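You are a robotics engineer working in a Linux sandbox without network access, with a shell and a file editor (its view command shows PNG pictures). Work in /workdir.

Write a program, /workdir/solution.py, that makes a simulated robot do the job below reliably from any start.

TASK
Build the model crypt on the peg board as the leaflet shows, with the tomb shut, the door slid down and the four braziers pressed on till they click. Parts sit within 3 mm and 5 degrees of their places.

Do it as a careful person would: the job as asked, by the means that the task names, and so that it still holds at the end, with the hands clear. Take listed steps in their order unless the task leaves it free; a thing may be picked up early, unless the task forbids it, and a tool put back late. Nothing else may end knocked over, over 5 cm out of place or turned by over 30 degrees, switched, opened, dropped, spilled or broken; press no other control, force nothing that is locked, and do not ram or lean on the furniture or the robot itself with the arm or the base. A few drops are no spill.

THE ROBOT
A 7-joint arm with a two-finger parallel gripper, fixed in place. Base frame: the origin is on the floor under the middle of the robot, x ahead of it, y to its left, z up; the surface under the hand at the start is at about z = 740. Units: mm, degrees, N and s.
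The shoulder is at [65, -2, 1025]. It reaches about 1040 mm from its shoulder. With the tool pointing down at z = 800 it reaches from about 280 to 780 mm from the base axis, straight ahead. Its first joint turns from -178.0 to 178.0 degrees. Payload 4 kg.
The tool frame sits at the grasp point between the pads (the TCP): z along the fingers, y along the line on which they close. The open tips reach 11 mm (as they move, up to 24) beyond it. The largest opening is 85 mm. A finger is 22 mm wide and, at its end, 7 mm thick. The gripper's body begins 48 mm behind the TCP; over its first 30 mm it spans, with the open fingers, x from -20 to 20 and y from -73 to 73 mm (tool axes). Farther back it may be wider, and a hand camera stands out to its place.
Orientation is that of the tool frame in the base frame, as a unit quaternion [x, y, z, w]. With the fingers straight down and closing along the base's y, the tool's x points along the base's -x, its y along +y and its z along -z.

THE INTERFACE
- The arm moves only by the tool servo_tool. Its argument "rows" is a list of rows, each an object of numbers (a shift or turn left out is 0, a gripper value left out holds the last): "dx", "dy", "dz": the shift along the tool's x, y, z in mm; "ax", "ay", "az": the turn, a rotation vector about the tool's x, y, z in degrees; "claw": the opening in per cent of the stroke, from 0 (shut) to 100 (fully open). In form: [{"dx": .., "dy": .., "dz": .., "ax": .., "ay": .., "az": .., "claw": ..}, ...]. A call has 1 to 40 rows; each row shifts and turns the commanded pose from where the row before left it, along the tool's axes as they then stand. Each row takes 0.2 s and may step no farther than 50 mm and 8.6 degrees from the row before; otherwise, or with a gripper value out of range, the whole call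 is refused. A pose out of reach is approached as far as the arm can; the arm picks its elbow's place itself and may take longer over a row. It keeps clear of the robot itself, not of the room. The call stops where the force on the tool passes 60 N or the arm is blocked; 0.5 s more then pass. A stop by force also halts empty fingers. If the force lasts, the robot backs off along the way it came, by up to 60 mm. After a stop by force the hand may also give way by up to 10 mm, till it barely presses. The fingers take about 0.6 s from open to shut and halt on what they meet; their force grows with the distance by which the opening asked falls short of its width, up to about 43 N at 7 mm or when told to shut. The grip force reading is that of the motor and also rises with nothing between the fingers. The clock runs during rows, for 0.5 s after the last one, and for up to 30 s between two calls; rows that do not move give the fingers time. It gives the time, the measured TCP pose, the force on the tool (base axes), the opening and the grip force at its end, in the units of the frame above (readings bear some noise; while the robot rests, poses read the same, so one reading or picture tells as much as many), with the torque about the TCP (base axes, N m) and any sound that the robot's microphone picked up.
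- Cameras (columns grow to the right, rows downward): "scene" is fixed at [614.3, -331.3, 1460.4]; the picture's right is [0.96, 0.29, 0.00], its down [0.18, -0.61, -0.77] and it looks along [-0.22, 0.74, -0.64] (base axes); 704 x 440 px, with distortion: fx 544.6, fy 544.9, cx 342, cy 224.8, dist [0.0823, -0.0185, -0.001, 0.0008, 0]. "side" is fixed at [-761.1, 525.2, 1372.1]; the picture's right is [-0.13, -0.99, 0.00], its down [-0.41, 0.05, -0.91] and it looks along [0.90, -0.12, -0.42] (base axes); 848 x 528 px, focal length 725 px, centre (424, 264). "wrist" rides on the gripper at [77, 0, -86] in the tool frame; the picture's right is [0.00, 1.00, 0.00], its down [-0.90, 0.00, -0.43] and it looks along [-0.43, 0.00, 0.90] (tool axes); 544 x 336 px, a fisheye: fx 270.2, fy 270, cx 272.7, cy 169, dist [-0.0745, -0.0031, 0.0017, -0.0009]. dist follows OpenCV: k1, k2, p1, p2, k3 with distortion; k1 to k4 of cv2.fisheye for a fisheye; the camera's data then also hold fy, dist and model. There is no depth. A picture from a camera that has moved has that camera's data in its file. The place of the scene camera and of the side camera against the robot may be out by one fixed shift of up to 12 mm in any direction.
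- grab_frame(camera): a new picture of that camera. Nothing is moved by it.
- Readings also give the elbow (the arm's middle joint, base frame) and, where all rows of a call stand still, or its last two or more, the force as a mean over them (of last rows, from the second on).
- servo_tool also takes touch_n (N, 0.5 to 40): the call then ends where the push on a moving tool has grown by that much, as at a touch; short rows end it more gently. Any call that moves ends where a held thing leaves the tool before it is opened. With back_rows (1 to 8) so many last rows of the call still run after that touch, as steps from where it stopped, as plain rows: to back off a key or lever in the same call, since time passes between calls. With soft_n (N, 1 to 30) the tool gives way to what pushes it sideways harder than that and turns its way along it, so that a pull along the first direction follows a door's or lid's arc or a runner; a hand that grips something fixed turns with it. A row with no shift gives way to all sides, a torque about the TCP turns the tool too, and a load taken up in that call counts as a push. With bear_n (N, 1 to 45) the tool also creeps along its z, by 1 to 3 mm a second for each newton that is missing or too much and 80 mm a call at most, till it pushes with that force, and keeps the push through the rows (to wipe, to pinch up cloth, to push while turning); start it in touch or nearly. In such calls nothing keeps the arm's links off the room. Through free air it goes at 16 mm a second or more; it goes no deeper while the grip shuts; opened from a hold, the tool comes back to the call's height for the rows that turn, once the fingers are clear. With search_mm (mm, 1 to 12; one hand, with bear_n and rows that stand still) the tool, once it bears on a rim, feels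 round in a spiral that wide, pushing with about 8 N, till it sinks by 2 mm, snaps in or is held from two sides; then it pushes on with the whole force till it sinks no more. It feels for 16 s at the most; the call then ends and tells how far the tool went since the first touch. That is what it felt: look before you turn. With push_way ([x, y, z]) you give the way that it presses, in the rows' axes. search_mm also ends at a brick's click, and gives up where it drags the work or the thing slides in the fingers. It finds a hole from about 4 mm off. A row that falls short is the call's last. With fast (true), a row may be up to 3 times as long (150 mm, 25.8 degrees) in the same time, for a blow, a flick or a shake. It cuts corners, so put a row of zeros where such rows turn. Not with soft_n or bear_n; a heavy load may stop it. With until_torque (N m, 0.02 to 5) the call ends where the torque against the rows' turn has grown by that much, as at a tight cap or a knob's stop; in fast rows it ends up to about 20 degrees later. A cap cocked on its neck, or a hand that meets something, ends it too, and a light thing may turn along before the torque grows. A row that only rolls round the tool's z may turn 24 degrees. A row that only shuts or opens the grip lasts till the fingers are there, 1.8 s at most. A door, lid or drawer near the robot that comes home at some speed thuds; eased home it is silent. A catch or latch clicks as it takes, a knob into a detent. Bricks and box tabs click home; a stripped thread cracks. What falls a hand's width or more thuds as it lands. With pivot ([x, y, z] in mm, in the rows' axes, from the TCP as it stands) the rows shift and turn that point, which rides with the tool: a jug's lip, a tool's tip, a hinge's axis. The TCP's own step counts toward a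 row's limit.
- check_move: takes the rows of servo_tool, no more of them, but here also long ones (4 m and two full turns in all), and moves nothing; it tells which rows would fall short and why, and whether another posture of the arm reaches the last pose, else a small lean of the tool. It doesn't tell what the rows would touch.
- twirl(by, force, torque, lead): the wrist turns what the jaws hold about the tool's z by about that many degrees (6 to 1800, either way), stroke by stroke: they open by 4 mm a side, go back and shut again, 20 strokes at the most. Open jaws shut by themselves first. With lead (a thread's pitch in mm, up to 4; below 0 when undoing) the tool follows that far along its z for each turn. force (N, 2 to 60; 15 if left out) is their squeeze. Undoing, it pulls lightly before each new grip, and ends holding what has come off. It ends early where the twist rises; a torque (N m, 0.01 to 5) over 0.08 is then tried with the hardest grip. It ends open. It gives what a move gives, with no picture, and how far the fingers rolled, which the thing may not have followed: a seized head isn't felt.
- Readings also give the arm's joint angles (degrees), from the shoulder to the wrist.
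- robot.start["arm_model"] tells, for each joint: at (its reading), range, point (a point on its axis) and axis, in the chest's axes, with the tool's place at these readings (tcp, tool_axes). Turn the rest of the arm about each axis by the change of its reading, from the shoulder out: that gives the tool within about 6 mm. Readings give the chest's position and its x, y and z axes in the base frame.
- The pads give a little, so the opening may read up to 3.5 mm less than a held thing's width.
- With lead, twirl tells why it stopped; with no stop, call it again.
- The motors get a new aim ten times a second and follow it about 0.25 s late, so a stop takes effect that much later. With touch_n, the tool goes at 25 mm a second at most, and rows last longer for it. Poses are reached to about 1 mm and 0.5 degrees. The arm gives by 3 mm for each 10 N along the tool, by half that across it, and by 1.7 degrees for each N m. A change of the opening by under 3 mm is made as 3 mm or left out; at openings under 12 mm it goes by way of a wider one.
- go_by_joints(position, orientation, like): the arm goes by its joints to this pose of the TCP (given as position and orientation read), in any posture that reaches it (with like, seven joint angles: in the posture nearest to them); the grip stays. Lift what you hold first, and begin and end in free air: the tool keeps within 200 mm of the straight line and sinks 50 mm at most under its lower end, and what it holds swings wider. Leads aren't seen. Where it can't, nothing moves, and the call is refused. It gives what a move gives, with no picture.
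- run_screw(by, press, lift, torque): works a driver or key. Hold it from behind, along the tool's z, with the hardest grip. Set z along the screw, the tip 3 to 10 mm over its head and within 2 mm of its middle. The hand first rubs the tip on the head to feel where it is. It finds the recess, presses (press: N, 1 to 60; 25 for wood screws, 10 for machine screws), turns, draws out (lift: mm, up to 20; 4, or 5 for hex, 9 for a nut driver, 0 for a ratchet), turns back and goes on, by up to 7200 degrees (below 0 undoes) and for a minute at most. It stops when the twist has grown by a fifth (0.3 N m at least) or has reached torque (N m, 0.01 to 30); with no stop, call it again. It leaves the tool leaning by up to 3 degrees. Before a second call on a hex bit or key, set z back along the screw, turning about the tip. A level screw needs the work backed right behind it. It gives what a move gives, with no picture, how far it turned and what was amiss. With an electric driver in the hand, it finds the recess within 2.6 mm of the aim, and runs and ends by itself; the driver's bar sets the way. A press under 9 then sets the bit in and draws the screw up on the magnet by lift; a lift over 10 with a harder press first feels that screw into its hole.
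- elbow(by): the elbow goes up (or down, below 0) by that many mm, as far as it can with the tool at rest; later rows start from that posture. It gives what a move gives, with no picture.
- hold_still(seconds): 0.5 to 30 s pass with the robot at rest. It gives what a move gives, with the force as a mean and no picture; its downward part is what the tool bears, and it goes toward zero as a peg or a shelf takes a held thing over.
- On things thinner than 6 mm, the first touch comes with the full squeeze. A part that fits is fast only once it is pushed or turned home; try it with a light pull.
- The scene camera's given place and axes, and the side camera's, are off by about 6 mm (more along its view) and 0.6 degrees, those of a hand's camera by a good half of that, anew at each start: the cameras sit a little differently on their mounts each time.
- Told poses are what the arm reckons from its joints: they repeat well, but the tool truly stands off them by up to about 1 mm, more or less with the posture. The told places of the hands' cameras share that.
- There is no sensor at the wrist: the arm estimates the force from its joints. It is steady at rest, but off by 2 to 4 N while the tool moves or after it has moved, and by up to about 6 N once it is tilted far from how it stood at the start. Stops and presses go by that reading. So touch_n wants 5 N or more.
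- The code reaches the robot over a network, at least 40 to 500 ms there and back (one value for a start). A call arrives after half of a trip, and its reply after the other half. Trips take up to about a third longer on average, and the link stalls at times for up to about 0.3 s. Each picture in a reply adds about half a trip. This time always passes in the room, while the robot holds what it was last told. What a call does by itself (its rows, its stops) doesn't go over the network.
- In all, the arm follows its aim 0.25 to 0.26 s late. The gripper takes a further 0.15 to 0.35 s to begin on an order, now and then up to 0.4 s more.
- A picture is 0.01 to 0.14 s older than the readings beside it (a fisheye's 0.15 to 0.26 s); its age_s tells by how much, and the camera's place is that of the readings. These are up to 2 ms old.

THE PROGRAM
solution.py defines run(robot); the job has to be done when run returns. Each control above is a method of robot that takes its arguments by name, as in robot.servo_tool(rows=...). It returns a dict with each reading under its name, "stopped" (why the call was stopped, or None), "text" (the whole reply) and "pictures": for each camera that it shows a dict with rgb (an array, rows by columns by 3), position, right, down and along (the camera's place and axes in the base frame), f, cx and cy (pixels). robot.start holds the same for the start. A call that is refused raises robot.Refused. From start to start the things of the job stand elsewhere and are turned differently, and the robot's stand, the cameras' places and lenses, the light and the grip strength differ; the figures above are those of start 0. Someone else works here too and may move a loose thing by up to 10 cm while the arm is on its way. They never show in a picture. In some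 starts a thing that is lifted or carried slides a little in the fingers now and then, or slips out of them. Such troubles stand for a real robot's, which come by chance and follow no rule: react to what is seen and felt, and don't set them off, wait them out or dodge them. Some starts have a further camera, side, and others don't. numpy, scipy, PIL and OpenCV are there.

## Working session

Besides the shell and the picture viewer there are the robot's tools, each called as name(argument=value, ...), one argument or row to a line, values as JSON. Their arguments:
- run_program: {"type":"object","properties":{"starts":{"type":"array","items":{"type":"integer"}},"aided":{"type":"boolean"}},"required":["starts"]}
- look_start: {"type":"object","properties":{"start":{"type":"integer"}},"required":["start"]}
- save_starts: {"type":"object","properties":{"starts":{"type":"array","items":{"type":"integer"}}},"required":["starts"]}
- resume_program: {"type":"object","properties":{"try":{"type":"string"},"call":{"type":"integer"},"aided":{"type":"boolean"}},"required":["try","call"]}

Start 0 reads:
t: 0.0
position: [239.6, 429.8, 1026.5]
orientation: [-0.001, 1.0, -0.001, 0.0]
contact_force: [0.0, 0.0, 0.0]
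ft_torque: [0.0, 0.0, 0.0]
gripper_width: 85.1
finger_force: 0.0
joint angles: [67.0, 22.6, -0.3, 81.7, 0.1, 75.8, 112.8]
elbow: [127.9, 147.0, 1413.1]
chest position: [0.2, 0.1, 1024.8]
chest axes: [[1.0, 0.0, 0.0], [0.0, 1.0, 0.0], [0.0, 0.0, 1.0]]
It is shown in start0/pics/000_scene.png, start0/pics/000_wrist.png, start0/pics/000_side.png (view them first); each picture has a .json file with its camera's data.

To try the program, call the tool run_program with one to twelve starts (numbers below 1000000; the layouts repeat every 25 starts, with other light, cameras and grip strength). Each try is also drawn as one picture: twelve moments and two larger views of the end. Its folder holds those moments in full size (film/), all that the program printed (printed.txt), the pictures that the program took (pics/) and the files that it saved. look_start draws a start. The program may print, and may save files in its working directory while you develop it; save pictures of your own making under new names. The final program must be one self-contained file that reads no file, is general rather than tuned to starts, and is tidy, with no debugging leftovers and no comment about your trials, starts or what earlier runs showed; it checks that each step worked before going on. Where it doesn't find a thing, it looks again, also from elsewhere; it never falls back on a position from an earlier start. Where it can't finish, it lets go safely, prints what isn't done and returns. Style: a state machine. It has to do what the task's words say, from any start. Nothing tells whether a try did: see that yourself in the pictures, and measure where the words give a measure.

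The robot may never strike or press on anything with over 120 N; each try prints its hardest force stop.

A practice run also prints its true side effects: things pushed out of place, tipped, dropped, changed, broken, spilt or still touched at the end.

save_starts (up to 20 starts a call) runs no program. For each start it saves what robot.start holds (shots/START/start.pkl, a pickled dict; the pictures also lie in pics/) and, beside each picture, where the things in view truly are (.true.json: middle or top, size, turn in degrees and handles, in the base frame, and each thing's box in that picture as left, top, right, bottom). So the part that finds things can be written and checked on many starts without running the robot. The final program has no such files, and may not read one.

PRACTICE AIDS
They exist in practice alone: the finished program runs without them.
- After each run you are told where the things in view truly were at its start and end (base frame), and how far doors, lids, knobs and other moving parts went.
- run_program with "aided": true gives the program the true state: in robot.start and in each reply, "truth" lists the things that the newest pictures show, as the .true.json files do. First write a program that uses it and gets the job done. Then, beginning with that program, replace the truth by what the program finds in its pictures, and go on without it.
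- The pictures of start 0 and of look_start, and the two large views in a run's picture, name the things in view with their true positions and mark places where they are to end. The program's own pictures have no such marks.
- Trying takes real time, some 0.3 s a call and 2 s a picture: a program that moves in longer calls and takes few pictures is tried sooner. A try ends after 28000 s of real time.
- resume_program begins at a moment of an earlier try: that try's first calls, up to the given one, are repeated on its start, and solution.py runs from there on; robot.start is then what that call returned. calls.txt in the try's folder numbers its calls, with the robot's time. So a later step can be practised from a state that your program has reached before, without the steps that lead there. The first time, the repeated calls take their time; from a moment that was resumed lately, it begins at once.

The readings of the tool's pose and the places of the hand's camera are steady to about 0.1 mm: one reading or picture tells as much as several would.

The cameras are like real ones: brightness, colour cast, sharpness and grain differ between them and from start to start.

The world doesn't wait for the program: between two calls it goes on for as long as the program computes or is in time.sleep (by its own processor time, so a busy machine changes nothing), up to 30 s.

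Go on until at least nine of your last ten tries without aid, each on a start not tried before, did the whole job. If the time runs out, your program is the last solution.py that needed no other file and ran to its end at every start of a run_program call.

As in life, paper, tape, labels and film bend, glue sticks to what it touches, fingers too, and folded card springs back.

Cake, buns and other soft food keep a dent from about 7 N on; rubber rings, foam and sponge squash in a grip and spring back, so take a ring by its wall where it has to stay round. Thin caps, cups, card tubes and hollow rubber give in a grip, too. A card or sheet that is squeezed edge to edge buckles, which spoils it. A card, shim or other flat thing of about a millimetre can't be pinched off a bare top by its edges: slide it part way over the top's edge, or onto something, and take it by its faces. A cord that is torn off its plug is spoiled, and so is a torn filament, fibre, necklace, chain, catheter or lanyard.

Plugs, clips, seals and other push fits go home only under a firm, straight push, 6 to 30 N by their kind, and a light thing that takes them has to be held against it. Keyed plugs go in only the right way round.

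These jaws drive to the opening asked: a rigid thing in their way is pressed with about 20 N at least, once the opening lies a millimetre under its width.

```bash
cd /workdir; ls -laR . | head -50; cat start0/pics/*.json; nproc; free -g; python3 -c "import cv2, scipy, numpy; print(cv2.__version__, scipy.__version__, numpy.__version__)"
```

```text
.:
total 16
drwxr-xr-x  4 agent agent 4096 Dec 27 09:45 .
drwxr-xr-x 22 root  root  4096 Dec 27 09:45 ..
drwxr-xr-x  2 agent agent 4096 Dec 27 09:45 pics
drwxr-xr-x  3 agent agent 4096 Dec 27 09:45 start0

./pics:
total 8
drwxr-xr-x 2 agent agent 4096 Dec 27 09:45 .
drwxr-xr-x 4 agent agent 4096 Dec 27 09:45 ..

./start0:
total 12
drwxr-xr-x 3 agent agent 4096 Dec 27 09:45 .
drwxr-xr-x 4 agent agent 4096 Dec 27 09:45 ..
drwxr-xr-x 2 agent agent 4096 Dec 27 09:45 pics

./start0/pics:
total 1376
drwxr-xr-x 2 agent agent   4096 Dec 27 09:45 .
drwxr-xr-x 3 agent agent   4096 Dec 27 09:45 ..
-rw-r--r-- 1 agent agent    274 Jan  1  1970 000_scene.json
-rw-r--r-- 1 agent agent 479537 Jan  1  1970 000_scene.png
-rw-r--r-- 1 agent agent    198 Jan  1  1970 000_side.json
-rw-r--r-- 1 agent agent 628990 Jan  1  1970 000_side.png
-rw-r--r-- 1 agent agent    273 Jan  1  1970 000_wrist.json
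-rw-r--r-- 1 agent agent 272757 Jan  1  1970 000_wrist.png
{"position": [614.3, -331.3, 1460.4], "right": [0.9572, 0.2894, 0.0], "down": [0.1847, -0.6109, -0.7699], "along": [-0.2228, 0.7369, -0.6382], "f": 544.6, "cx": 342.0, "cy": 224.8, "fy": 544.9, "dist": [0.0823, -0.0185, -0.001, 0.0008, 0], "model": "radial", "age_s": 0.068}{"position": [-761.1, 525.2, 1372.1], "right": [-0.1275, -0.9918, 0.0], "down": [-0.4135, 0.0532, -0.9089], "along": [0.9015, -0.1159, -0.4169], "f": 725.3, "cx": 424.0, "cy": 264.0, "age_s": 0.043}{"position": [162.5, 429.5, 1113.0], "right": [-0.0009, 1.0, -0.0008], "down": [0.9029, 0.0011, 0.4297], "along": [0.4297, -0.0003, -0.9029], "f": 270.2, "cx": 272.7, "cy": 169.0, "fy": 270.0, "dist": [-0.0745, -0.0031, 0.0017, -0.0009], "model": "fisheye", "age_s": 0.255}2
               total        used        free      shared  buff/cache   available
Mem:               3           0           3           0           0           3
Swap:              0           0           0
4.12.0 1.16.1 2.3.5
```

View /workdir/start0/pics/000_scene.png

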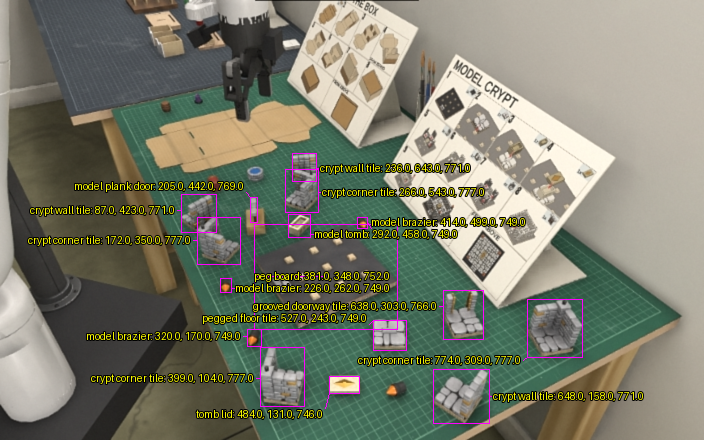

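View /workdir/start0/pics/000_wrist.png

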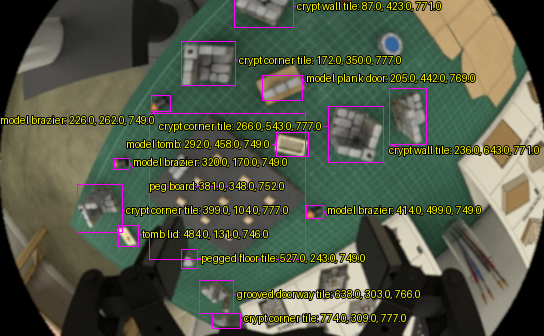

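View /workdir/start0/pics/000_side.png

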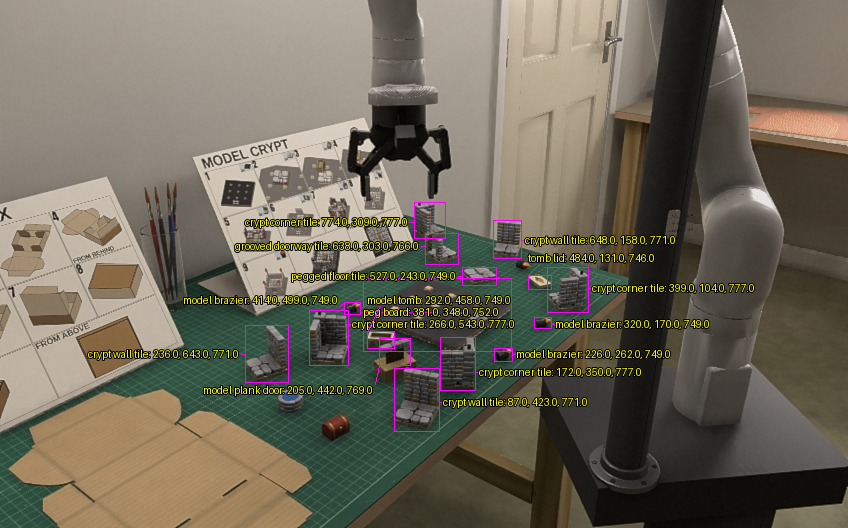

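save_starts(
  starts=[0,1,2,3,4,5,6,7,8,9,10,11],
)

```text
shots/0: start.pkl, pics/000_scene.true.json, pics/000_wrist.true.json, pics/000_side.true.json
shots/1: start.pkl, pics/000_scene.true.json, pics/000_wrist.true.json, pics/000_side.true.json
shots/2: start.pkl, pics/000_scene.true.json, pics/000_wrist.true.json, pics/000_side.true.json
shots/3: start.pkl, pics/000_scene.true.json, pics/000_wrist.true.json, pics/000_side.true.json
shots/4: start.pkl, pics/000_scene.true.json, pics/000_wrist.true.json, pics/000_side.true.json
shots/5: start.pkl, pics/000_scene.true.json, pics/000_wrist.true.json, pics/000_side.true.json
shots/6: start.pkl, pics/000_scene.true.json, pics/000_wrist.true.json, pics/000_side.true.json
shots/7: start.pkl, pics/000_scene.true.json, pics/000_wrist.true.json, pics/000_side.true.json
shots/8: start.pkl, pics/000_scene.true.json, pics/000_wrist.true.json, pics/000_side.true.json
shots/9: start.pkl, pics/000_scene.true.json, pics/000_wrist.true.json, pics/000_side.true.json
shots/10: start.pkl, pics/000_scene.true.json, pics/000_wrist.true.json, pics/000_side.true.json
shots/11: start.pkl, pics/000_scene.true.json, pics/000_wrist.true.json, pics/000_side.true.json
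```

```bash
cd /workdir; ls -R shots/0; cat shots/0/pics/000_scene.true.json; echo; python3 -c "
import pickle
d=pickle.load(open('shots/0/start.pkl','rb'))
for k,v in d.items():
    if k!='pictures': print(k, ':', v)
for k,v in d['pictures'].items():
    print(k,{a:(b if a!='rgb' else b.shape) for a,b in v.items()})
"
```

```text
shots/0:
pics
start.pkl

shots/0/pics:
000_scene.json
000_scene.png
000_scene.true.json
000_side.json
000_side.png
000_side.true.json
000_wrist.json
000_wrist.png
000_wrist.true.json
{"time_s": 0.0, "things": [{"name": "peg board", "centre": [381.0, 348.0, 752.0], "size": [184.0, 196.0, 24.0], "yaw": -43.0, "tilt": 0, "foot_top_z": [740.0, 764.0], "box": [254, 224, 397, 329]}, {"name": "pegged floor tile", "centre": [527.0, 243.0, 749.0], "size": [51.0, 51.0, 18.0], "yaw": -75.0, "tilt": 0, "foot_top_z": [740.0, 757.0], "box": [373, 320, 406, 350]}, {"name": "crypt wall tile", "centre": [87.0, 423.0, 771.0], "size": [51.0, 51.0, 63.0], "yaw": -117.0, "tilt": 0, "foot_top_z": [740.0, 803.0], "box": [181, 194, 216, 232]}, {"name": "crypt wall tile", "centre": [236.0, 643.0, 771.0], "size": [51.0, 51.0, 63.0], "yaw": -154.0, "tilt": 0, "foot_top_z": [740.0, 803.0], "box": [292, 153, 316, 181]}, {"name": "crypt wall tile", "centre": [648.0, 158.0, 771.0], "size": [51.0, 51.0, 63.0], "yaw": -112.0, "tilt": 0, "foot_top_z": [740.0, 803.0], "box": [433, 369, 489, 423]}, {"name": "grooved doorway tile", "centre": [638.0, 303.0, 766.0], "size": [51.0, 51.0, 53.0], "yaw": 28.0, "tilt": 0, "foot_top_z": [740.0, 793.0], "box": [443, 290, 483, 339]}, {"name": "crypt corner tile", "centre": [172.0, 350.0, 777.0], "size": [51.0, 51.0, 74.0], "yaw": 82.0, "tilt": 0, "foot_top_z": [740.0, 814.0], "box": [197, 217, 240, 264]}, {"name": "crypt corner tile", "centre":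 [774.0, 309.0, 777.0], "size": [51.0, 51.0, 74.0], "yaw": -62.0, "tilt": 0, "foot_top_z": [740.0, 814.0], "box": [527, 299, 582, 357]}, {"name": "crypt corner tile", "centre": [399.0, 104.0, 777.0], "size": [51.0, 51.0, 74.0], "yaw": 99.0, "tilt": 0, "foot_top_z": [740.0, 814.0], "box": [260, 347, 304, 406]}, {"name": "crypt corner tile", "centre": [266.0, 543.0, 777.0], "size": [51.0, 51.0, 74.0], "yaw": -102.0, "tilt": 0, "foot_top_z": [740.0, 814.0], "box": [285, 169, 318, 212]}, {"name": "model tomb", "centre": [292.0, 458.0, 749.0], "size": [24.0, 42.0, 18.0], "yaw": -14.0, "tilt": 0, "foot_top_z": [740.0, 758.0], "box": [288, 214, 310, 237]}, {"name": "tomb lid", "centre": [484.0, 131.0, 746.0], "size": [26.0, 44.0, 13.0], "yaw": -73.0, "tilt": 0, "foot_top_z": [740.0, 753.0], "box": [329, 376, 359, 393]}, {"name": "model plank door", "centre": [205.0, 442.0, 769.0], "size": [50.0, 11.0, 50.0], "yaw": -65.0, "tilt": 0, "foot_top_z": [744.0, 794.0], "box": [250, 197, 257, 222]}, {"name": "model brazier", "centre": [414.0, 499.0, 749.0], "size": [18.0, 18.0, 29.0], "yaw": 117.0, "tilt": 84, "foot_top_z": [739.0, 760.0], "box": [357, 217, 367, 228]}, {"name": "model brazier", "centre": [320.0, 170.0, 749.0], "size": [18.0, 18.0, 29.0], "yaw": 96.0, "tilt": 84, "foot_top_z": [739.0, 760.0], "box": [247, 329, 261, 346]}, {"name": "model brazier", "centre": [226.0, 262.0, 749.0], "size": [18.0, 18.0, 29.0], "yaw": 116.0, "tilt": 84, "foot_top_z": [739.0, 760.0], "box": [220, 278, 231, 292]}]}
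stopped : None
text : t: 0.0
position: [239.6, 429.8, 1026.5]
orientation: [-0.001, 1.0, -0.001, 0.0]
contact_force: [0.0, 0.0, 0.0]
ft_torque: [0.0, 0.0, 0.0]
gripper_width: 85.1
finger_force: 0.0
joint angles: [67.0, 22.6, -0.3, 81.7, 0.1, 75.8, 112.8]
elbow: [127.9, 147.0, 1413.1]
chest position: [0.2, 0.1, 1024.8]
chest axes: [[1.0, 0.0, 0.0], [0.0, 1.0, 0.0], [0.0, 0.0, 1.0]]
t : 0.0
position : [239.6, 429.8, 1026.5]
orientation : [-0.001, 1.0, -0.001, 0.0]
contact_force : [0.0, 0.0, 0.0]
ft_torque : [0.0, 0.0, 0.0]
gripper_width : 85.1
finger_force : 0.0
joint angles : [67.0, 22.6, -0.3, 81.7, 0.1, 75.8, 112.8]
elbow : [127.9, 147.0, 1413.1]
chest position : [0.2, 0.1, 1024.8]
chest axes : [[1.0, 0.0, 0.0], [0.0, 1.0, 0.0], [0.0, 0.0, 1.0]]
arm_model : {'at': [66.98, 22.6, -0.28, 81.65, 0.1, 75.83, 112.84], 'range': [[-175.0, 175.0], [-126.0, 126.0], [-175.0, 175.0], [2.0, 145.0], [-175.0, 175.0], [-117.0, 117.0], [-175.0, 175.0]], 'point': [[60.0, 0.0, -128.4], [64.9, -2.1, 0.0], [102.4, 69.8, 194.2], [128.2, 146.7, 388.5], [200.3, 335.5, 337.1], [239.8, 430.3, 311.1], [239.5, 430.1, 143.6]], 'axis': [[0.0, 0.0, 1.0], [-0.9204, 0.391, 0.0], [-0.1503, -0.3537, -0.9232], [-0.9222, 0.3868, 0.0019], [-0.3744, -0.894, 0.2463], [-0.9223, 0.3864, 0.0002], [0.0008, 0.0013, 1.0]], 'slides': [False, False, False, False, False, False, False], 'tcp': [239.4, 429.9, 1.6], 'tool_axes': [[-1.0, -0.0019, 0.0008], [-0.0019, 1.0, -0.0013], [-0.0008, -0.0013, -1.0]]}
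scene {'position': array([ 614.3, -331.3, 1460.4]), 'right': array([0.9572, 0.2894, 0.    ]), 'down': array([ 0.1847, -0.6109, -0.7699]), 'along': array([-0.2228,  0.7369, -0.6382]), 'f': 544.6, 'cx': 342.0, 'cy': 224.8, 'fy': 544.9, 'dist': array([ 0.0823, -0.0185, -0.001 ,  0.0008,  0.    ]), 'model': 'radial', 'age_s': 0.068, 'rgb': (440, 704, 3)}
wrist {'position': array([ 162.5,  429.5, 1113. ]), 'right': array([-9.e-04,  1.e+00, -8.e-04]), 'down': array([0.9029, 0.0011, 0.4297]), 'along': array([ 4.297e-01, -3.000e-04, -9.029e-01]), 'f': 270.2, 'cx': 272.7, 'cy': 169.0, 'fy': 270.0, 'dist': array([-0.0745, -0.0031,  0.0017, -0.0009]), 'model': 'fisheye', 'age_s': 0.255, 'rgb': (336, 544, 3)}
side {'position': array([-761.1,  525.2, 1372.1]), 'right': array([-0.1275, -0.9918,  0.    ]), 'down': array([-0.4135,  0.0532, -0.9089]), 'along': array([ 0.9015, -0.1159, -0.4169]), 'f': 725.3, 'cx': 424.0, 'cy': 264.0, 'age_s': 0.043, 'rgb': (528, 848, 3)}
```

save_starts(
  starts=[12,13,14,15,16,17,18,19,20,21,22,23,24],
)

```text
shots/12: start.pkl, pics/000_scene.true.json, pics/000_wrist.true.json, pics/000_side.true.json
shots/13: start.pkl, pics/000_scene.true.json, pics/000_wrist.true.json, pics/000_side.true.json
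shots/14: start.pkl, pics/000_scene.true.json, pics/000_wrist.true.json, pics/000_side.true.json
shots/15: start.pkl, pics/000_scene.true.json, pics/000_wrist.true.json, pics/000_side.true.json
shots/16: start.pkl, pics/000_scene.true.json, pics/000_wrist.true.json, pics/000_side.true.json
shots/17: start.pkl, pics/000_scene.true.json, pics/000_wrist.true.json, pics/000_side.true.json
shots/18: start.pkl, pics/000_scene.true.json, pics/000_wrist.true.json, pics/000_side.true.json
shots/19: start.pkl, pics/000_scene.true.json, pics/000_wrist.true.json, pics/000_side.true.json
shots/20: start.pkl, pics/000_scene.true.json, pics/000_wrist.true.json, pics/000_side.true.json
shots/21: start.pkl, pics/000_scene.true.json, pics/000_wrist.true.json, pics/000_side.true.json
shots/22: start.pkl, pics/000_scene.true.json, pics/000_wrist.true.json, pics/000_side.true.json
shots/23: start.pkl, pics/000_scene.true.json, pics/000_wrist.true.json, pics/000_side.true.json
shots/24: start.pkl, pics/000_scene.true.json, pics/000_wrist.true.json, pics/000_side.true.json
```

```bash
cd /workdir; mkdir -p v; python3 -c "
import pickle, cv2, numpy as np
ims=[]
for s in range(25):
    d=pickle.load(open(f'shots/{s}/start.pkl','rb'))
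    p=d['pictures']
    print(s,d['position'],d['orientation'],d['chest position'],list(p), p['scene']['position'],p['scene']['f'],p['scene']['rgb'].shape,p['wrist']['f'],p['wrist']['rgb'].shape, d['joint angles'])
    ims.append(p['scene']['rgb'][...,::-1])
for k in range(0,24,6):
    m=np.vstack([np.hstack(ims[k+2*i:k+2*i+2]) for i in range(3)])
    cv2.imwrite(f'v/m{k}.png',m)
d=pickle.load(open(f'shots/0/start.pkl','rb'))
cv2.imwrite('v/a.png',cv2.resize(d['pictures']['scene']['rgb'][40:440,150:650,::-1],None,fx=3,fy=3,interpolation=cv2.INTER_CUBIC))
cv2.imwrite('v/b.png',cv2.resize(d['pictures']['wrist']['rgb'][...,::-1],None,fx=3,fy=3,interpolation=cv2.INTER_CUBIC))
"
```

```text
0 [239.6, 429.8, 1026.5] [-0.001, 1.0, -0.001, 0.0] [0.2, 0.1, 1024.8] ['scene', 'wrist', 'side'] [ 614.3 -331.3 1460.4] 544.6 (440, 704, 3) 270.2 (336, 544, 3) [67.0, 22.6, -0.3, 81.7, 0.1, 75.8, 112.8]
1 [383.0, 254.6, 1001.9] [0.0, 1.0, 0.0, 0.0] [-0.0, 0.1, 1024.6] ['scene', 'wrist', 'side'] [ 731.3 -454.5 1404.5] 550.1 (440, 704, 3) 270.2 (336, 544, 3) [25.9, 17.4, -16.2, 94.9, 5.2, 68.4, 136.8]
2 [474.0, 266.2, 1044.8] [0.001, 1.0, 0.0, 0.0] [0.1, -0.1, 1024.7] ['scene', 'wrist', 'side'] [-313.2  521.3 1374.7] 580.0 (440, 704, 3) 270.2 (336, 544, 3) [21.7, 26.9, -18.2, 73.0, 8.2, 81.3, 140.7]
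3 [509.1, 190.3, 986.9] [-0.001, 1.0, 0.0, 0.001] [-0.2, -0.2, 1024.8] ['scene', 'wrist', 'side'] [-481.2  541.7 1592.6] 590.0 (440, 704, 3) 270.2 (336, 544, 3) [-0.6, 32.4, -39.3, 81.2, 20.8, 73.7, 140.0]
4 [312.2, 337.4, 1062.2] [0.0, 1.0, 0.0, 0.0] [0.1, -0.1, 1024.8] ['scene', 'wrist', 'side'] [-436.2  644.  1630.8] 590.0 (440, 704, 3) 270.2 (336, 544, 3) [51.6, 15.6, -1.9, 85.2, 0.5, 79.3, 126.5]
5 [422.9, 211.4, 1083.4] [0.001, 1.0, 0.0, 0.0] [0.1, 0.0, 1024.7] ['scene', 'wrist', 'side'] [ 801.1 -515.2 1778.5] 586.5 (440, 704, 3) 270.2 (336, 544, 3) [7.9, 17.5, -31.0, 81.4, 9.0, 83.5, 141.2]
6 [316.2, 365.4, 1004.7] [0.0, 1.0, 0.001, 0.001] [-0.0, 0.1, 1024.9] ['scene', 'wrist', 'side'] [ 774.7 -679.9 1642.9] 590.0 (440, 704, 3) 270.2 (336, 544, 3) [52.8, 20.8, -2.8, 88.5, 1.1, 70.5, 124.2]
7 [424.0, 178.0, 1046.2] [0.001, 1.0, 0.0, 0.0] [0.1, -0.0, 1024.7] ['scene', 'wrist', 'side'] [-220.7  608.  1506.5] 590.0 (440, 704, 3) 270.2 (336, 544, 3) [-0.8, 17.3, -35.9, 89.5, 10.3, 76.6, 143.6]
8 [371.2, 301.8, 984.5] [0.0, 1.0, 0.0, 0.0] [-0.1, 0.2, 1024.7] ['scene', 'wrist', 'side'] [-247.7  633.6 1904.1] 590.0 (440, 704, 3) 270.2 (336, 544, 3) [41.6, 20.3, -3.2, 93.3, 1.2, 66.4, 135.0]
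9 [31.6, 467.3, 1035.8] [0.0, 1.0, 0.001, 0.0] [0.3, 0.0, 1024.7] ['scene', 'wrist', 'side'] [ 745.4 -639.6 1586.9] 590.0 (440, 704, 3) 270.2 (336, 544, 3) [96.2, 22.4, 4.3, 80.2, -1.7, 77.3, 88.2]
10 [337.8, 311.9, 1056.8] [0.0, 1.0, 0.0, 0.0] [0.1, -0.0, 1024.7] ['scene', 'wrist', 'side'] [-306.   342.8 1471.9] 590.0 (440, 704, 3) 270.2 (336, 544, 3) [47.4, 15.2, -0.9, 86.7, 0.2, 78.1, 131.7]
11 [450.7, 90.2, 1051.0] [0.0, 1.0, 0.0, 0.0] [0.1, 0.1, 1024.8] ['scene', 'wrist', 'side'] [ 839.9 -280.7 1542.1] 467.4 (440, 704, 3) 270.2 (336, 544, 3) [-30.9, 24.7, -64.8, 89.1, 22.6, 80.6, 144.4]
12 [180.1, 423.1, 1062.4] [0.0, 1.0, 0.0, 0.0] [0.1, -0.1, 1024.9] ['scene', 'wrist', 'side'] [ 661.1 -801.7 2263.5] 590.0 (440, 704, 3) 270.2 (336, 544, 3) [69.2, 18.3, -6.7, 81.5, 2.1, 80.3, 104.0]
13 [459.9, 3.1, 1047.8] [0.0, 1.0, 0.0, 0.0] [0.1, -0.1, 1024.8] ['scene', 'wrist', 'side'] [ 860.2 -329.3 1428.4] 547.6 (440, 704, 3) 270.2 (336, 544, 3) [-47.9, 45.3, -96.7, 89.6, 45.1, 95.0, 133.5]
14 [414.1, 199.6, 1043.8] [0.0, 1.0, 0.0, 0.0] [-0.0, -0.0, 1025.0] ['scene', 'wrist', 'side'] [-146.3  507.6 1401.8] 490.4 (440, 704, 3) 270.2 (336, 544, 3) [1.8, 17.8, -37.1, 89.6, 10.9, 76.3, 139.8]
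15 [248.2, 402.5, 998.6] [0.0, 1.0, 0.0, 0.0] [0.0, 0.0, 1024.8] ['scene', 'wrist', 'side'] [ 659.3 -233.6 1474.2] 447.5 (440, 704, 3) 270.2 (336, 544, 3) [64.5, 20.8, -0.3, 89.6, 0.1, 69.5, 115.1]
16 [433.1, 162.4, 1049.8] [-0.001, 1.0, 0.0, 0.001] [-0.0, 0.0, 1024.7] ['scene', 'wrist', 'side'] [ 864.5 -326.7 1468.1] 572.9 (440, 704, 3) 270.2 (336, 544, 3) [-11.2, 20.0, -48.4, 88.6, 15.2, 78.2, 141.6]
17 [323.9, 420.6, 991.0] [-0.001, 1.0, 0.001, 0.001] [-0.0, 0.2, 1024.7] ['scene', 'wrist', 'side'] [ 688.5 -519.6 1883.6] 590.0 (440, 704, 3) 270.2 (336, 544, 3) [57.0, 27.9, -1.1, 79.9, 0.5, 72.1, 121.9]
18 [181.2, 391.5, 1077.1] [0.0, 1.0, 0.0, 0.0] [-0.0, -0.0, 1024.9] ['scene', 'wrist', 'side'] [ 480.  -425.1 1831.3] 590.0 (440, 704, 3) 270.2 (336, 544, 3) [72.4, 13.6, -0.4, 85.0, 0.1, 81.4, 107.2]
19 [543.0, -26.3, 1007.3] [0.0, 1.0, 0.0, 0.001] [0.1, -0.0, 1024.9] ['scene', 'wrist', 'side'] [-178.8  515.8 1403.5] 526.6 (440, 704, 3) 270.2 (336, 544, 3) [23.3, 29.1, 43.1, 81.8, -20.0, 76.7, -159.3]
20 [257.4, 380.8, 1033.7] [0.0, 1.0, 0.0, 0.0] [0.0, 0.1, 1024.8] ['scene', 'wrist', 'side'] [ 559.4 -358.5 1558.8] 590.0 (440, 704, 3) 270.2 (336, 544, 3) [60.6, 17.5, -2.5, 87.9, 0.8, 74.7, 116.8]
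21 [368.8, 351.2, 1010.1] [0.001, 1.0, 0.0, 0.001] [-0.1, 0.1, 1024.8] ['scene', 'wrist', 'side'] [ 664.8 -118.4 1587.8] 495.6 (440, 704, 3) 270.2 (336, 544, 3) [43.7, 23.7, -7.2, 83.4, 3.1, 73.1, 128.7]
22 [456.7, 141.6, 982.0] [0.0, 1.0, 0.0, 0.001] [-0.1, 0.1, 1024.9] ['scene', 'wrist', 'side'] [-430.3  533.5 1740. ] 590.0 (440, 704, 3) 270.2 (336, 544, 3) [-13.6, 26.1, -48.2, 94.8, 20.7, 68.4, 140.5]
23 [201.0, 413.2, 1081.2] [0.0, 1.0, 0.0, -0.001] [0.1, -0.0, 1024.7] ['scene', 'wrist', 'side'] [ 593.5 -218.6 1631.1] 505.0 (440, 704, 3) 270.2 (336, 544, 3) [70.5, 17.2, -0.6, 79.4, 0.1, 83.5, 108.9]
24 [303.1, 346.0, 1037.7] [0.0, 1.0, 0.0, 0.0] [-0.1, 0.1, 1024.8] ['scene', 'wrist', 'side'] [-266.4  503.5 1519.5] 539.1 (440, 704, 3) 270.2 (336, 544, 3) [53.7, 16.5, -1.5, 88.5, 0.4, 75.1, 124.8]
```

View /workdir/v/a.png

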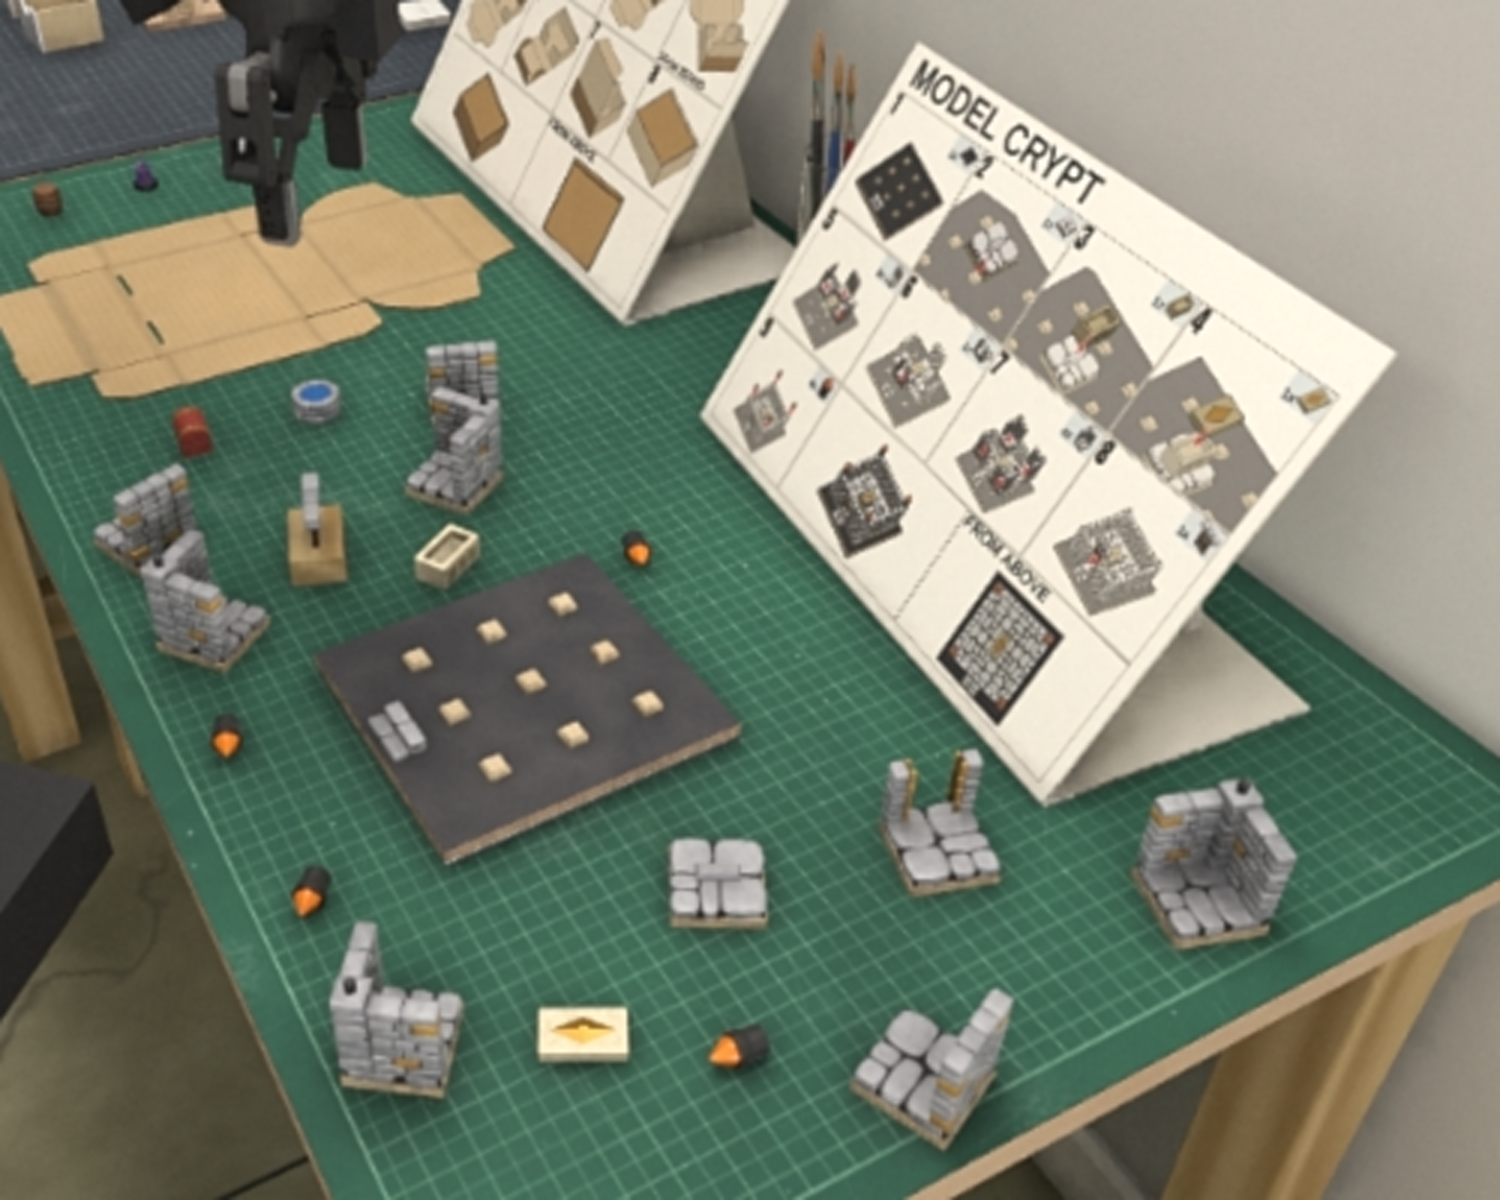

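View /workdir/v/b.png

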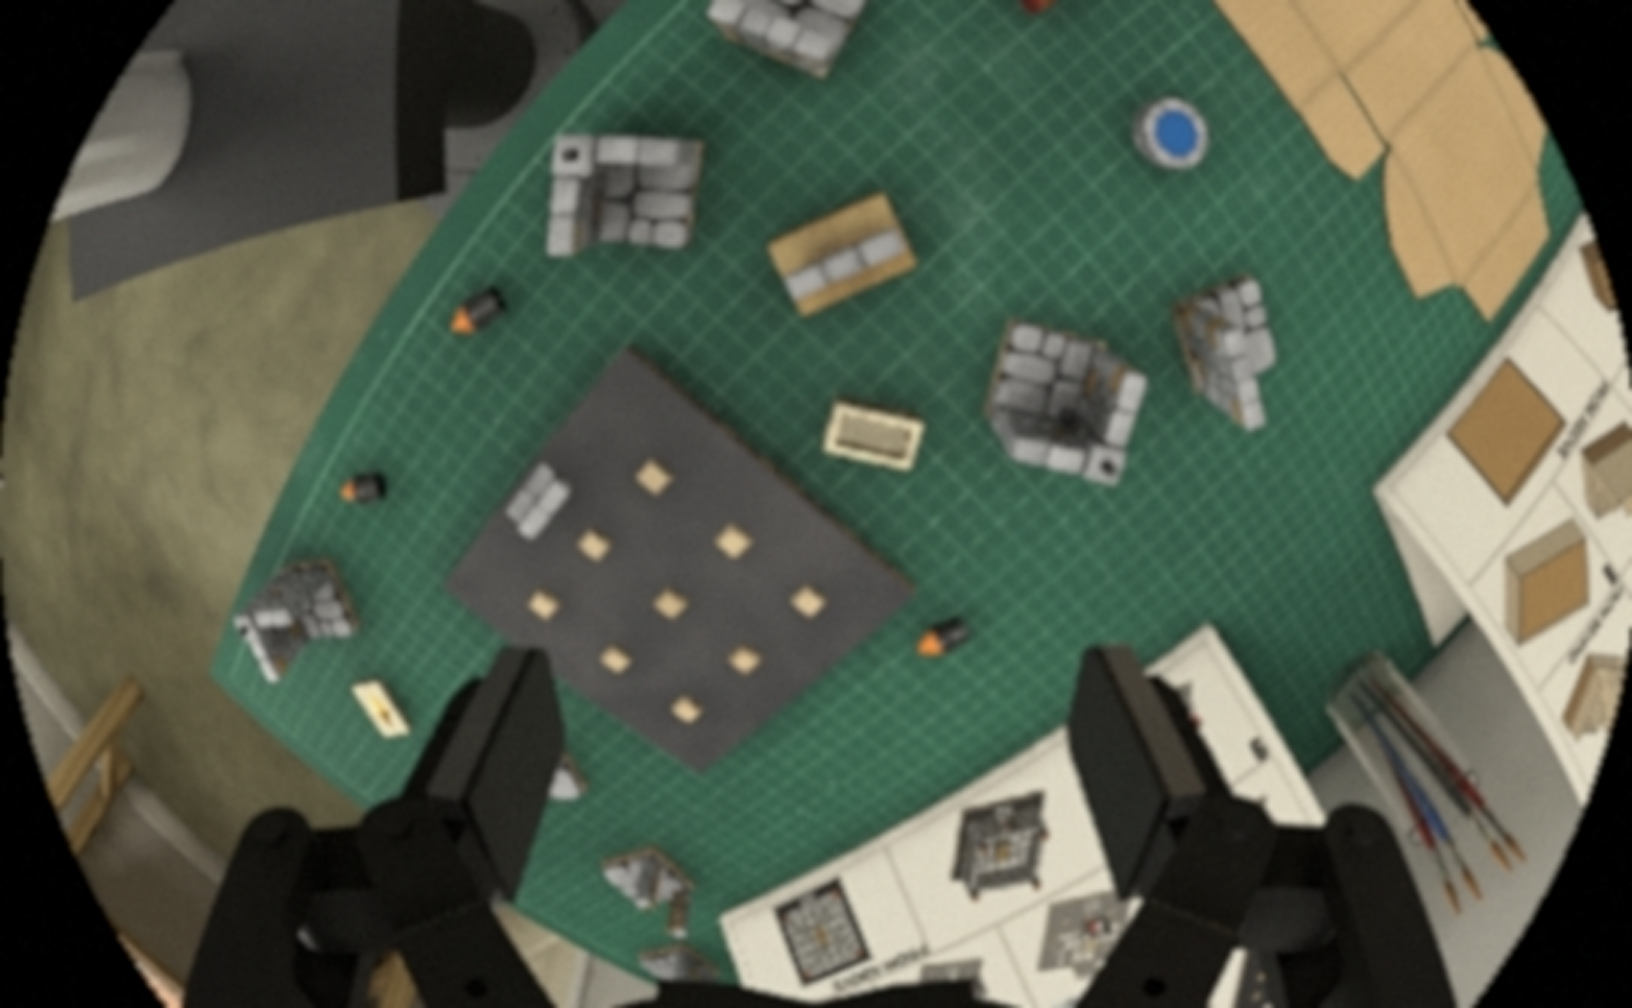

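View /workdir/v/m0.png

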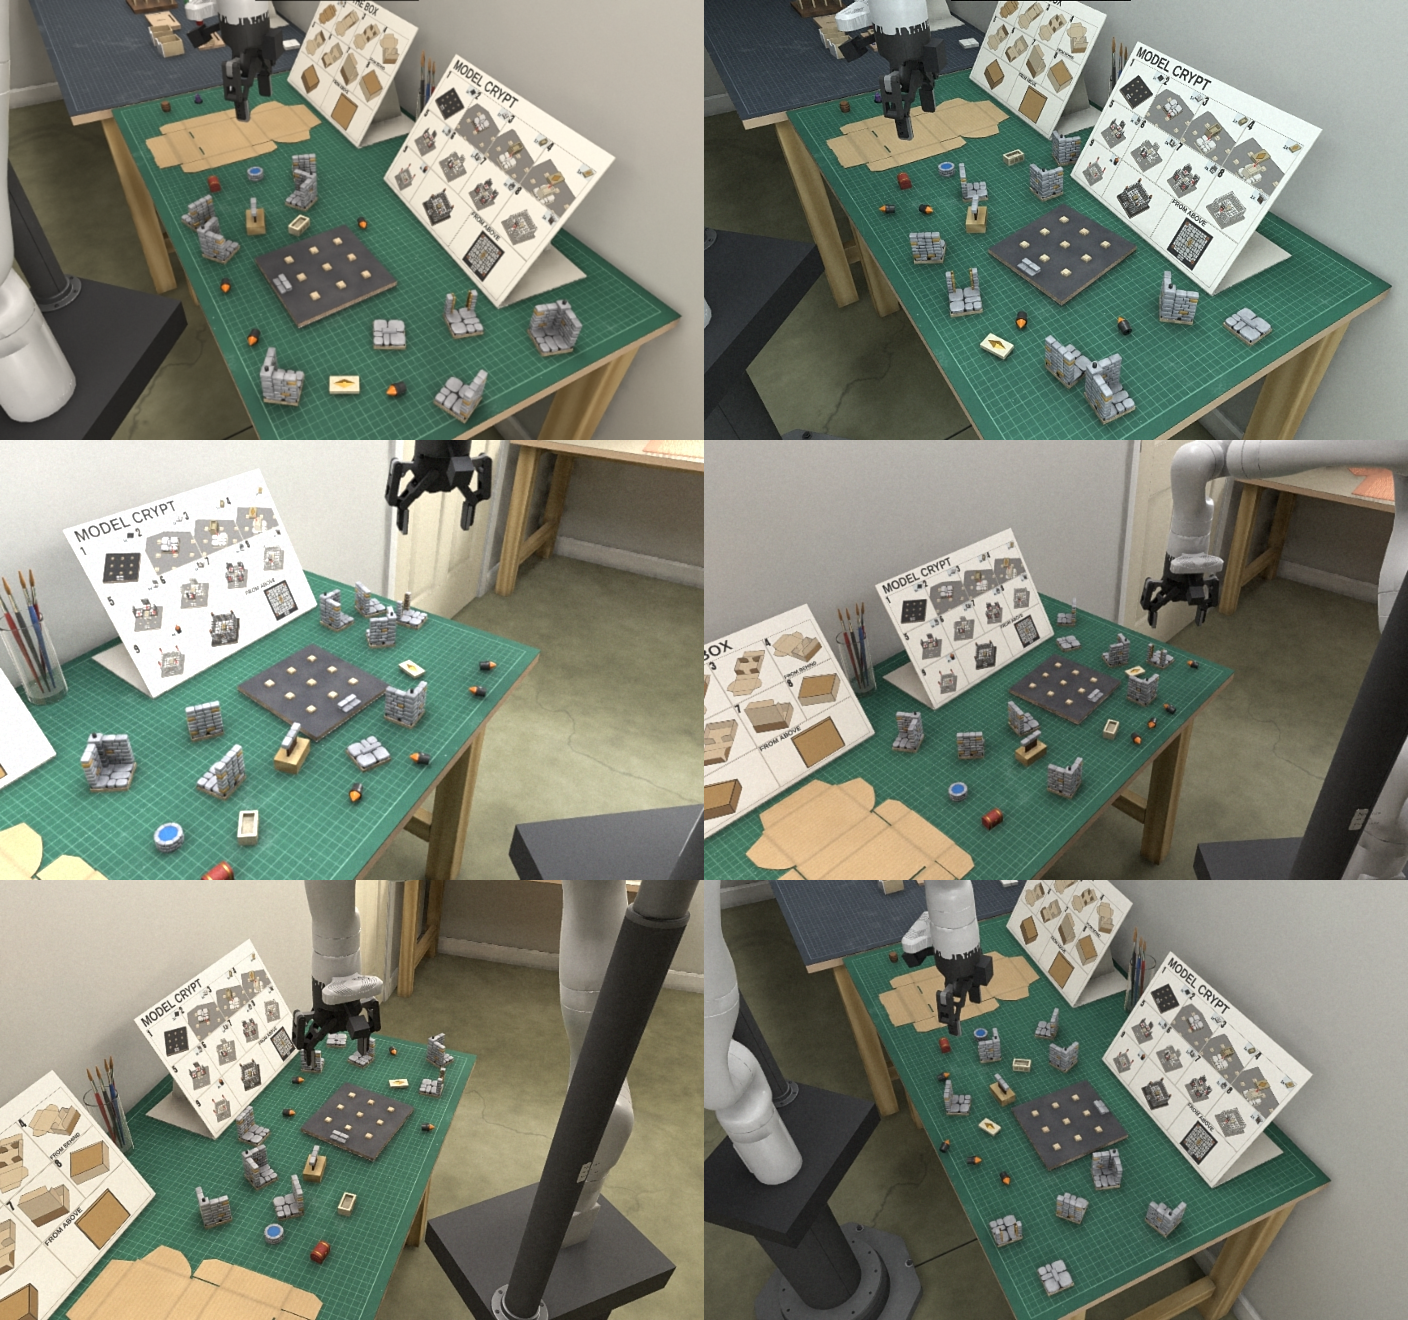

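```bash
cd /workdir; cat > truth.py <<'E'
import json, numpy as np
def things(s):
    out=[]
    for c in ['scene','wrist','side']:
        try: t=json.load(open(f'/workdir/shots/{s}/pics/000_{c}.true.json'))['things']
        except Exception: continue
        for x in t:
            if not any(x['name']==y['name'] and x['centre']==y['centre'] for y in out): out.append(x)
    return out
E
python3 -c "
from truth import *
for s in range(25):
    T=things(s)
    b=[t for t in T if t['name']=='peg board'][0]
    d=[t for t in T if 'plank' in t['name']]
    rs=[np.hypot(*t['centre'][:2]) for t in T]
    P=np.array([t['centre'][:2] for t in T if t is not b])
    D=np.linalg.norm(P[:,None]-P[None],axis=2)+np.eye(len(P))*1e3
    print(s,len(T),b['centre'],b['yaw'],b['size'],'door',[(x['centre'],x['yaw']) for x in d],'r %.0f %.0f'%(min(rs),max(rs)),'mind %.0f'%D.min(), [(t['tilt'],t['yaw']) for t in T if 'braz' in t['name']], set(t['name'] for t in T if t['tilt']>3 and 'braz' not in t['name']))
print(set((t['name'],tuple(t['size'])) for s in range(25) for t in things(s)))
print(set(k for s in range(25) for t in things(s) for k in t))
"
```

```text
0 16 [381.0, 348.0, 752.0] -43.0 [184.0, 196.0, 24.0] door [([205.0, 442.0, 769.0], -65.0)] r 346 833 mind 88 [(84, 117.0), (84, 96.0), (84, 116.0)] set()
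1 16 [608.0, 287.0, 752.0] -33.0 [184.0, 196.0, 24.0] door [([431.0, 336.0, 769.0], -77.0)] r 442 936 mind 58 [(84, 100.0), (84, 163.0), (84, -57.0)] set()
2 16 [493.0, 451.0, 752.0] -52.0 [184.0, 196.0, 24.0] door [([330.0, 502.0, 769.0], -27.0)] r 431 832 mind 77 [(84, -114.0), (84, -107.0), (84, 80.0)] set()
3 16 [622.0, 394.0, 752.0] -41.0 [184.0, 196.0, 24.0] door [([404.0, 491.0, 769.0], -50.0)] r 502 997 mind 59 [(84, -27.0), (84, 10.0), (84, -123.0)] set()
4 16 [474.0, 219.0, 752.0] -144.0 [184.0, 196.0, 24.0] door [([365.0, 367.0, 769.0], -34.0)] r 396 804 mind 80 [(84, 50.0), (84, -9.0), (84, 59.0)] set()
5 16 [602.0, 293.0, 752.0] 135.0 [184.0, 196.0, 24.0] door [([432.0, 327.0, 769.0], -39.0)] r 397 855 mind 76 [(84, -134.0), (84, -164.0), (84, -93.0)] set()
6 16 [488.0, 394.0, 752.0] -47.0 [184.0, 196.0, 24.0] door [([298.0, 465.0, 769.0], -41.0)] r 453 868 mind 69 [(84, -122.0), (84, 89.0), (84, -58.0)] set()
7 16 [448.0, 392.0, 752.0] -45.0 [184.0, 196.0, 24.0] door [([326.0, 479.0, 769.0], -69.0)] r 384 831 mind 69 [(84, -46.0), (84, 142.0), (84, -127.0)] set()
8 16 [401.0, 347.0, 752.0] -135.0 [184.0, 196.0, 24.0] door [([243.0, 490.0, 769.0], -43.0)] r 385 900 mind 61 [(84, -73.0), (84, 36.0), (84, -83.0)] set()
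9 16 [523.0, 385.0, 752.0] -53.0 [184.0, 196.0, 24.0] door [([336.0, 308.0, 769.0], -47.0)] r 376 820 mind 70 [(84, -170.0), (84, 124.0), (84, 180.0)] set()
10 16 [443.0, 335.0, 752.0] -53.0 [184.0, 196.0, 24.0] door [([279.0, 421.0, 769.0], -67.0)] r 427 854 mind 81 [(84, -67.0), (84, -167.0), (84, -112.0)] set()
11 16 [669.0, 333.0, 752.0] 45.0 [184.0, 196.0, 24.0] door [([425.0, 367.0, 769.0], -45.0)] r 532 924 mind 69 [(84, -82.0), (84, 105.0), (84, 95.0)] set()
12 16 [553.0, 255.0, 752.0] -50.0 [184.0, 196.0, 24.0] door [([431.0, 419.0, 769.0], -12.0)] r 394 959 mind 68 [(84, -145.0), (84, 150.0), (84, 164.0)] set()
13 16 [530.0, 270.0, 752.0] -138.0 [184.0, 196.0, 24.0] door [([385.0, 383.0, 769.0], -80.0)] r 409 891 mind 86 [(84, 49.0), (84, -5.0), (84, -4.0)] set()
14 16 [503.0, 315.0, 752.0] -45.0 [184.0, 196.0, 24.0] door [([349.0, 378.0, 769.0], -49.0)] r 431 791 mind 82 [(84, 139.0), (84, 81.0), (84, -12.0)] set()
15 16 [413.0, 356.0, 752.0] -45.0 [184.0, 196.0, 24.0] door [([227.0, 471.0, 769.0], -42.0)] r 361 740 mind 58 [(84, -71.0), (84, 73.0), (84, 166.0)] set()
16 16 [590.0, 321.0, 752.0] -45.0 [184.0, 196.0, 24.0] door [([422.0, 273.0, 769.0], -7.0)] r 494 883 mind 62 [(84, 59.0), (84, 31.0), (84, -81.0)] set()
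17 16 [627.0, 229.0, 752.0] -49.0 [184.0, 196.0, 24.0] door [([431.0, 298.0, 769.0], -63.0)] r 389 953 mind 71 [(84, -178.0), (84, -179.0), (84, 168.0)] set()
18 16 [466.0, 356.0, 752.0] -39.0 [184.0, 196.0, 24.0] door [([312.0, 423.0, 769.0], -45.0)] r 381 851 mind 83 [(84, -80.0), (84, 69.0), (84, -65.0)] set()
19 16 [539.0, 353.0, 752.0] -46.0 [184.0, 196.0, 24.0] door [([351.0, 388.0, 769.0], -43.0)] r 458 830 mind 69 [(84, 119.0), (84, -34.0), (84, -144.0)] set()
20 16 [570.0, 375.0, 752.0] -32.0 [184.0, 196.0, 24.0] door [([399.0, 433.0, 769.0], -37.0)] r 452 926 mind 48 [(84, -50.0), (84, 103.0), (84, 74.0)] set()
21 16 [555.0, 454.0, 752.0] 41.0 [184.0, 196.0, 24.0] door [([352.0, 488.0, 769.0], -12.0)] r 470 880 mind 61 [(84, 10.0), (84, -68.0), (84, -87.0)] set()
22 16 [549.0, 338.0, 752.0] -43.0 [184.0, 196.0, 24.0] door [([363.0, 372.0, 769.0], -49.0)] r 401 827 mind 67 [(84, -37.0), (84, 65.0), (84, 99.0)] set()
23 16 [496.0, 367.0, 752.0] -140.0 [184.0, 196.0, 24.0] door [([288.0, 308.0, 769.0], -60.0)] r 421 864 mind 76 [(84, 66.0), (84, 52.0), (84, 26.0)] set()
24 16 [413.0, 356.0, 752.0] -45.0 [184.0, 196.0, 24.0] door [([229.0, 474.0, 769.0], -30.0)] r 377 754 mind 71 [(84, 15.0), (84, -123.0), (84, 45.0)] set()
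{('grooved doorway tile', (51.0, 51.0, 53.0)), ('pegged floor tile', (51.0, 51.0, 18.0)), ('crypt corner tile', (51.0, 51.0, 74.0)), ('peg board', (184.0, 196.0, 24.0)), ('model brazier', (18.0, 18.0, 29.0)), ('model plank door', (50.0, 11.0, 50.0)), ('model tomb', (24.0, 42.0, 18.0)), ('tomb lid', (26.0, 44.0, 13.0)), ('crypt wall tile', (51.0, 51.0, 63.0))}
{'tilt', 'name', 'size', 'foot_top_z', 'yaw', 'box', 'centre'}
```

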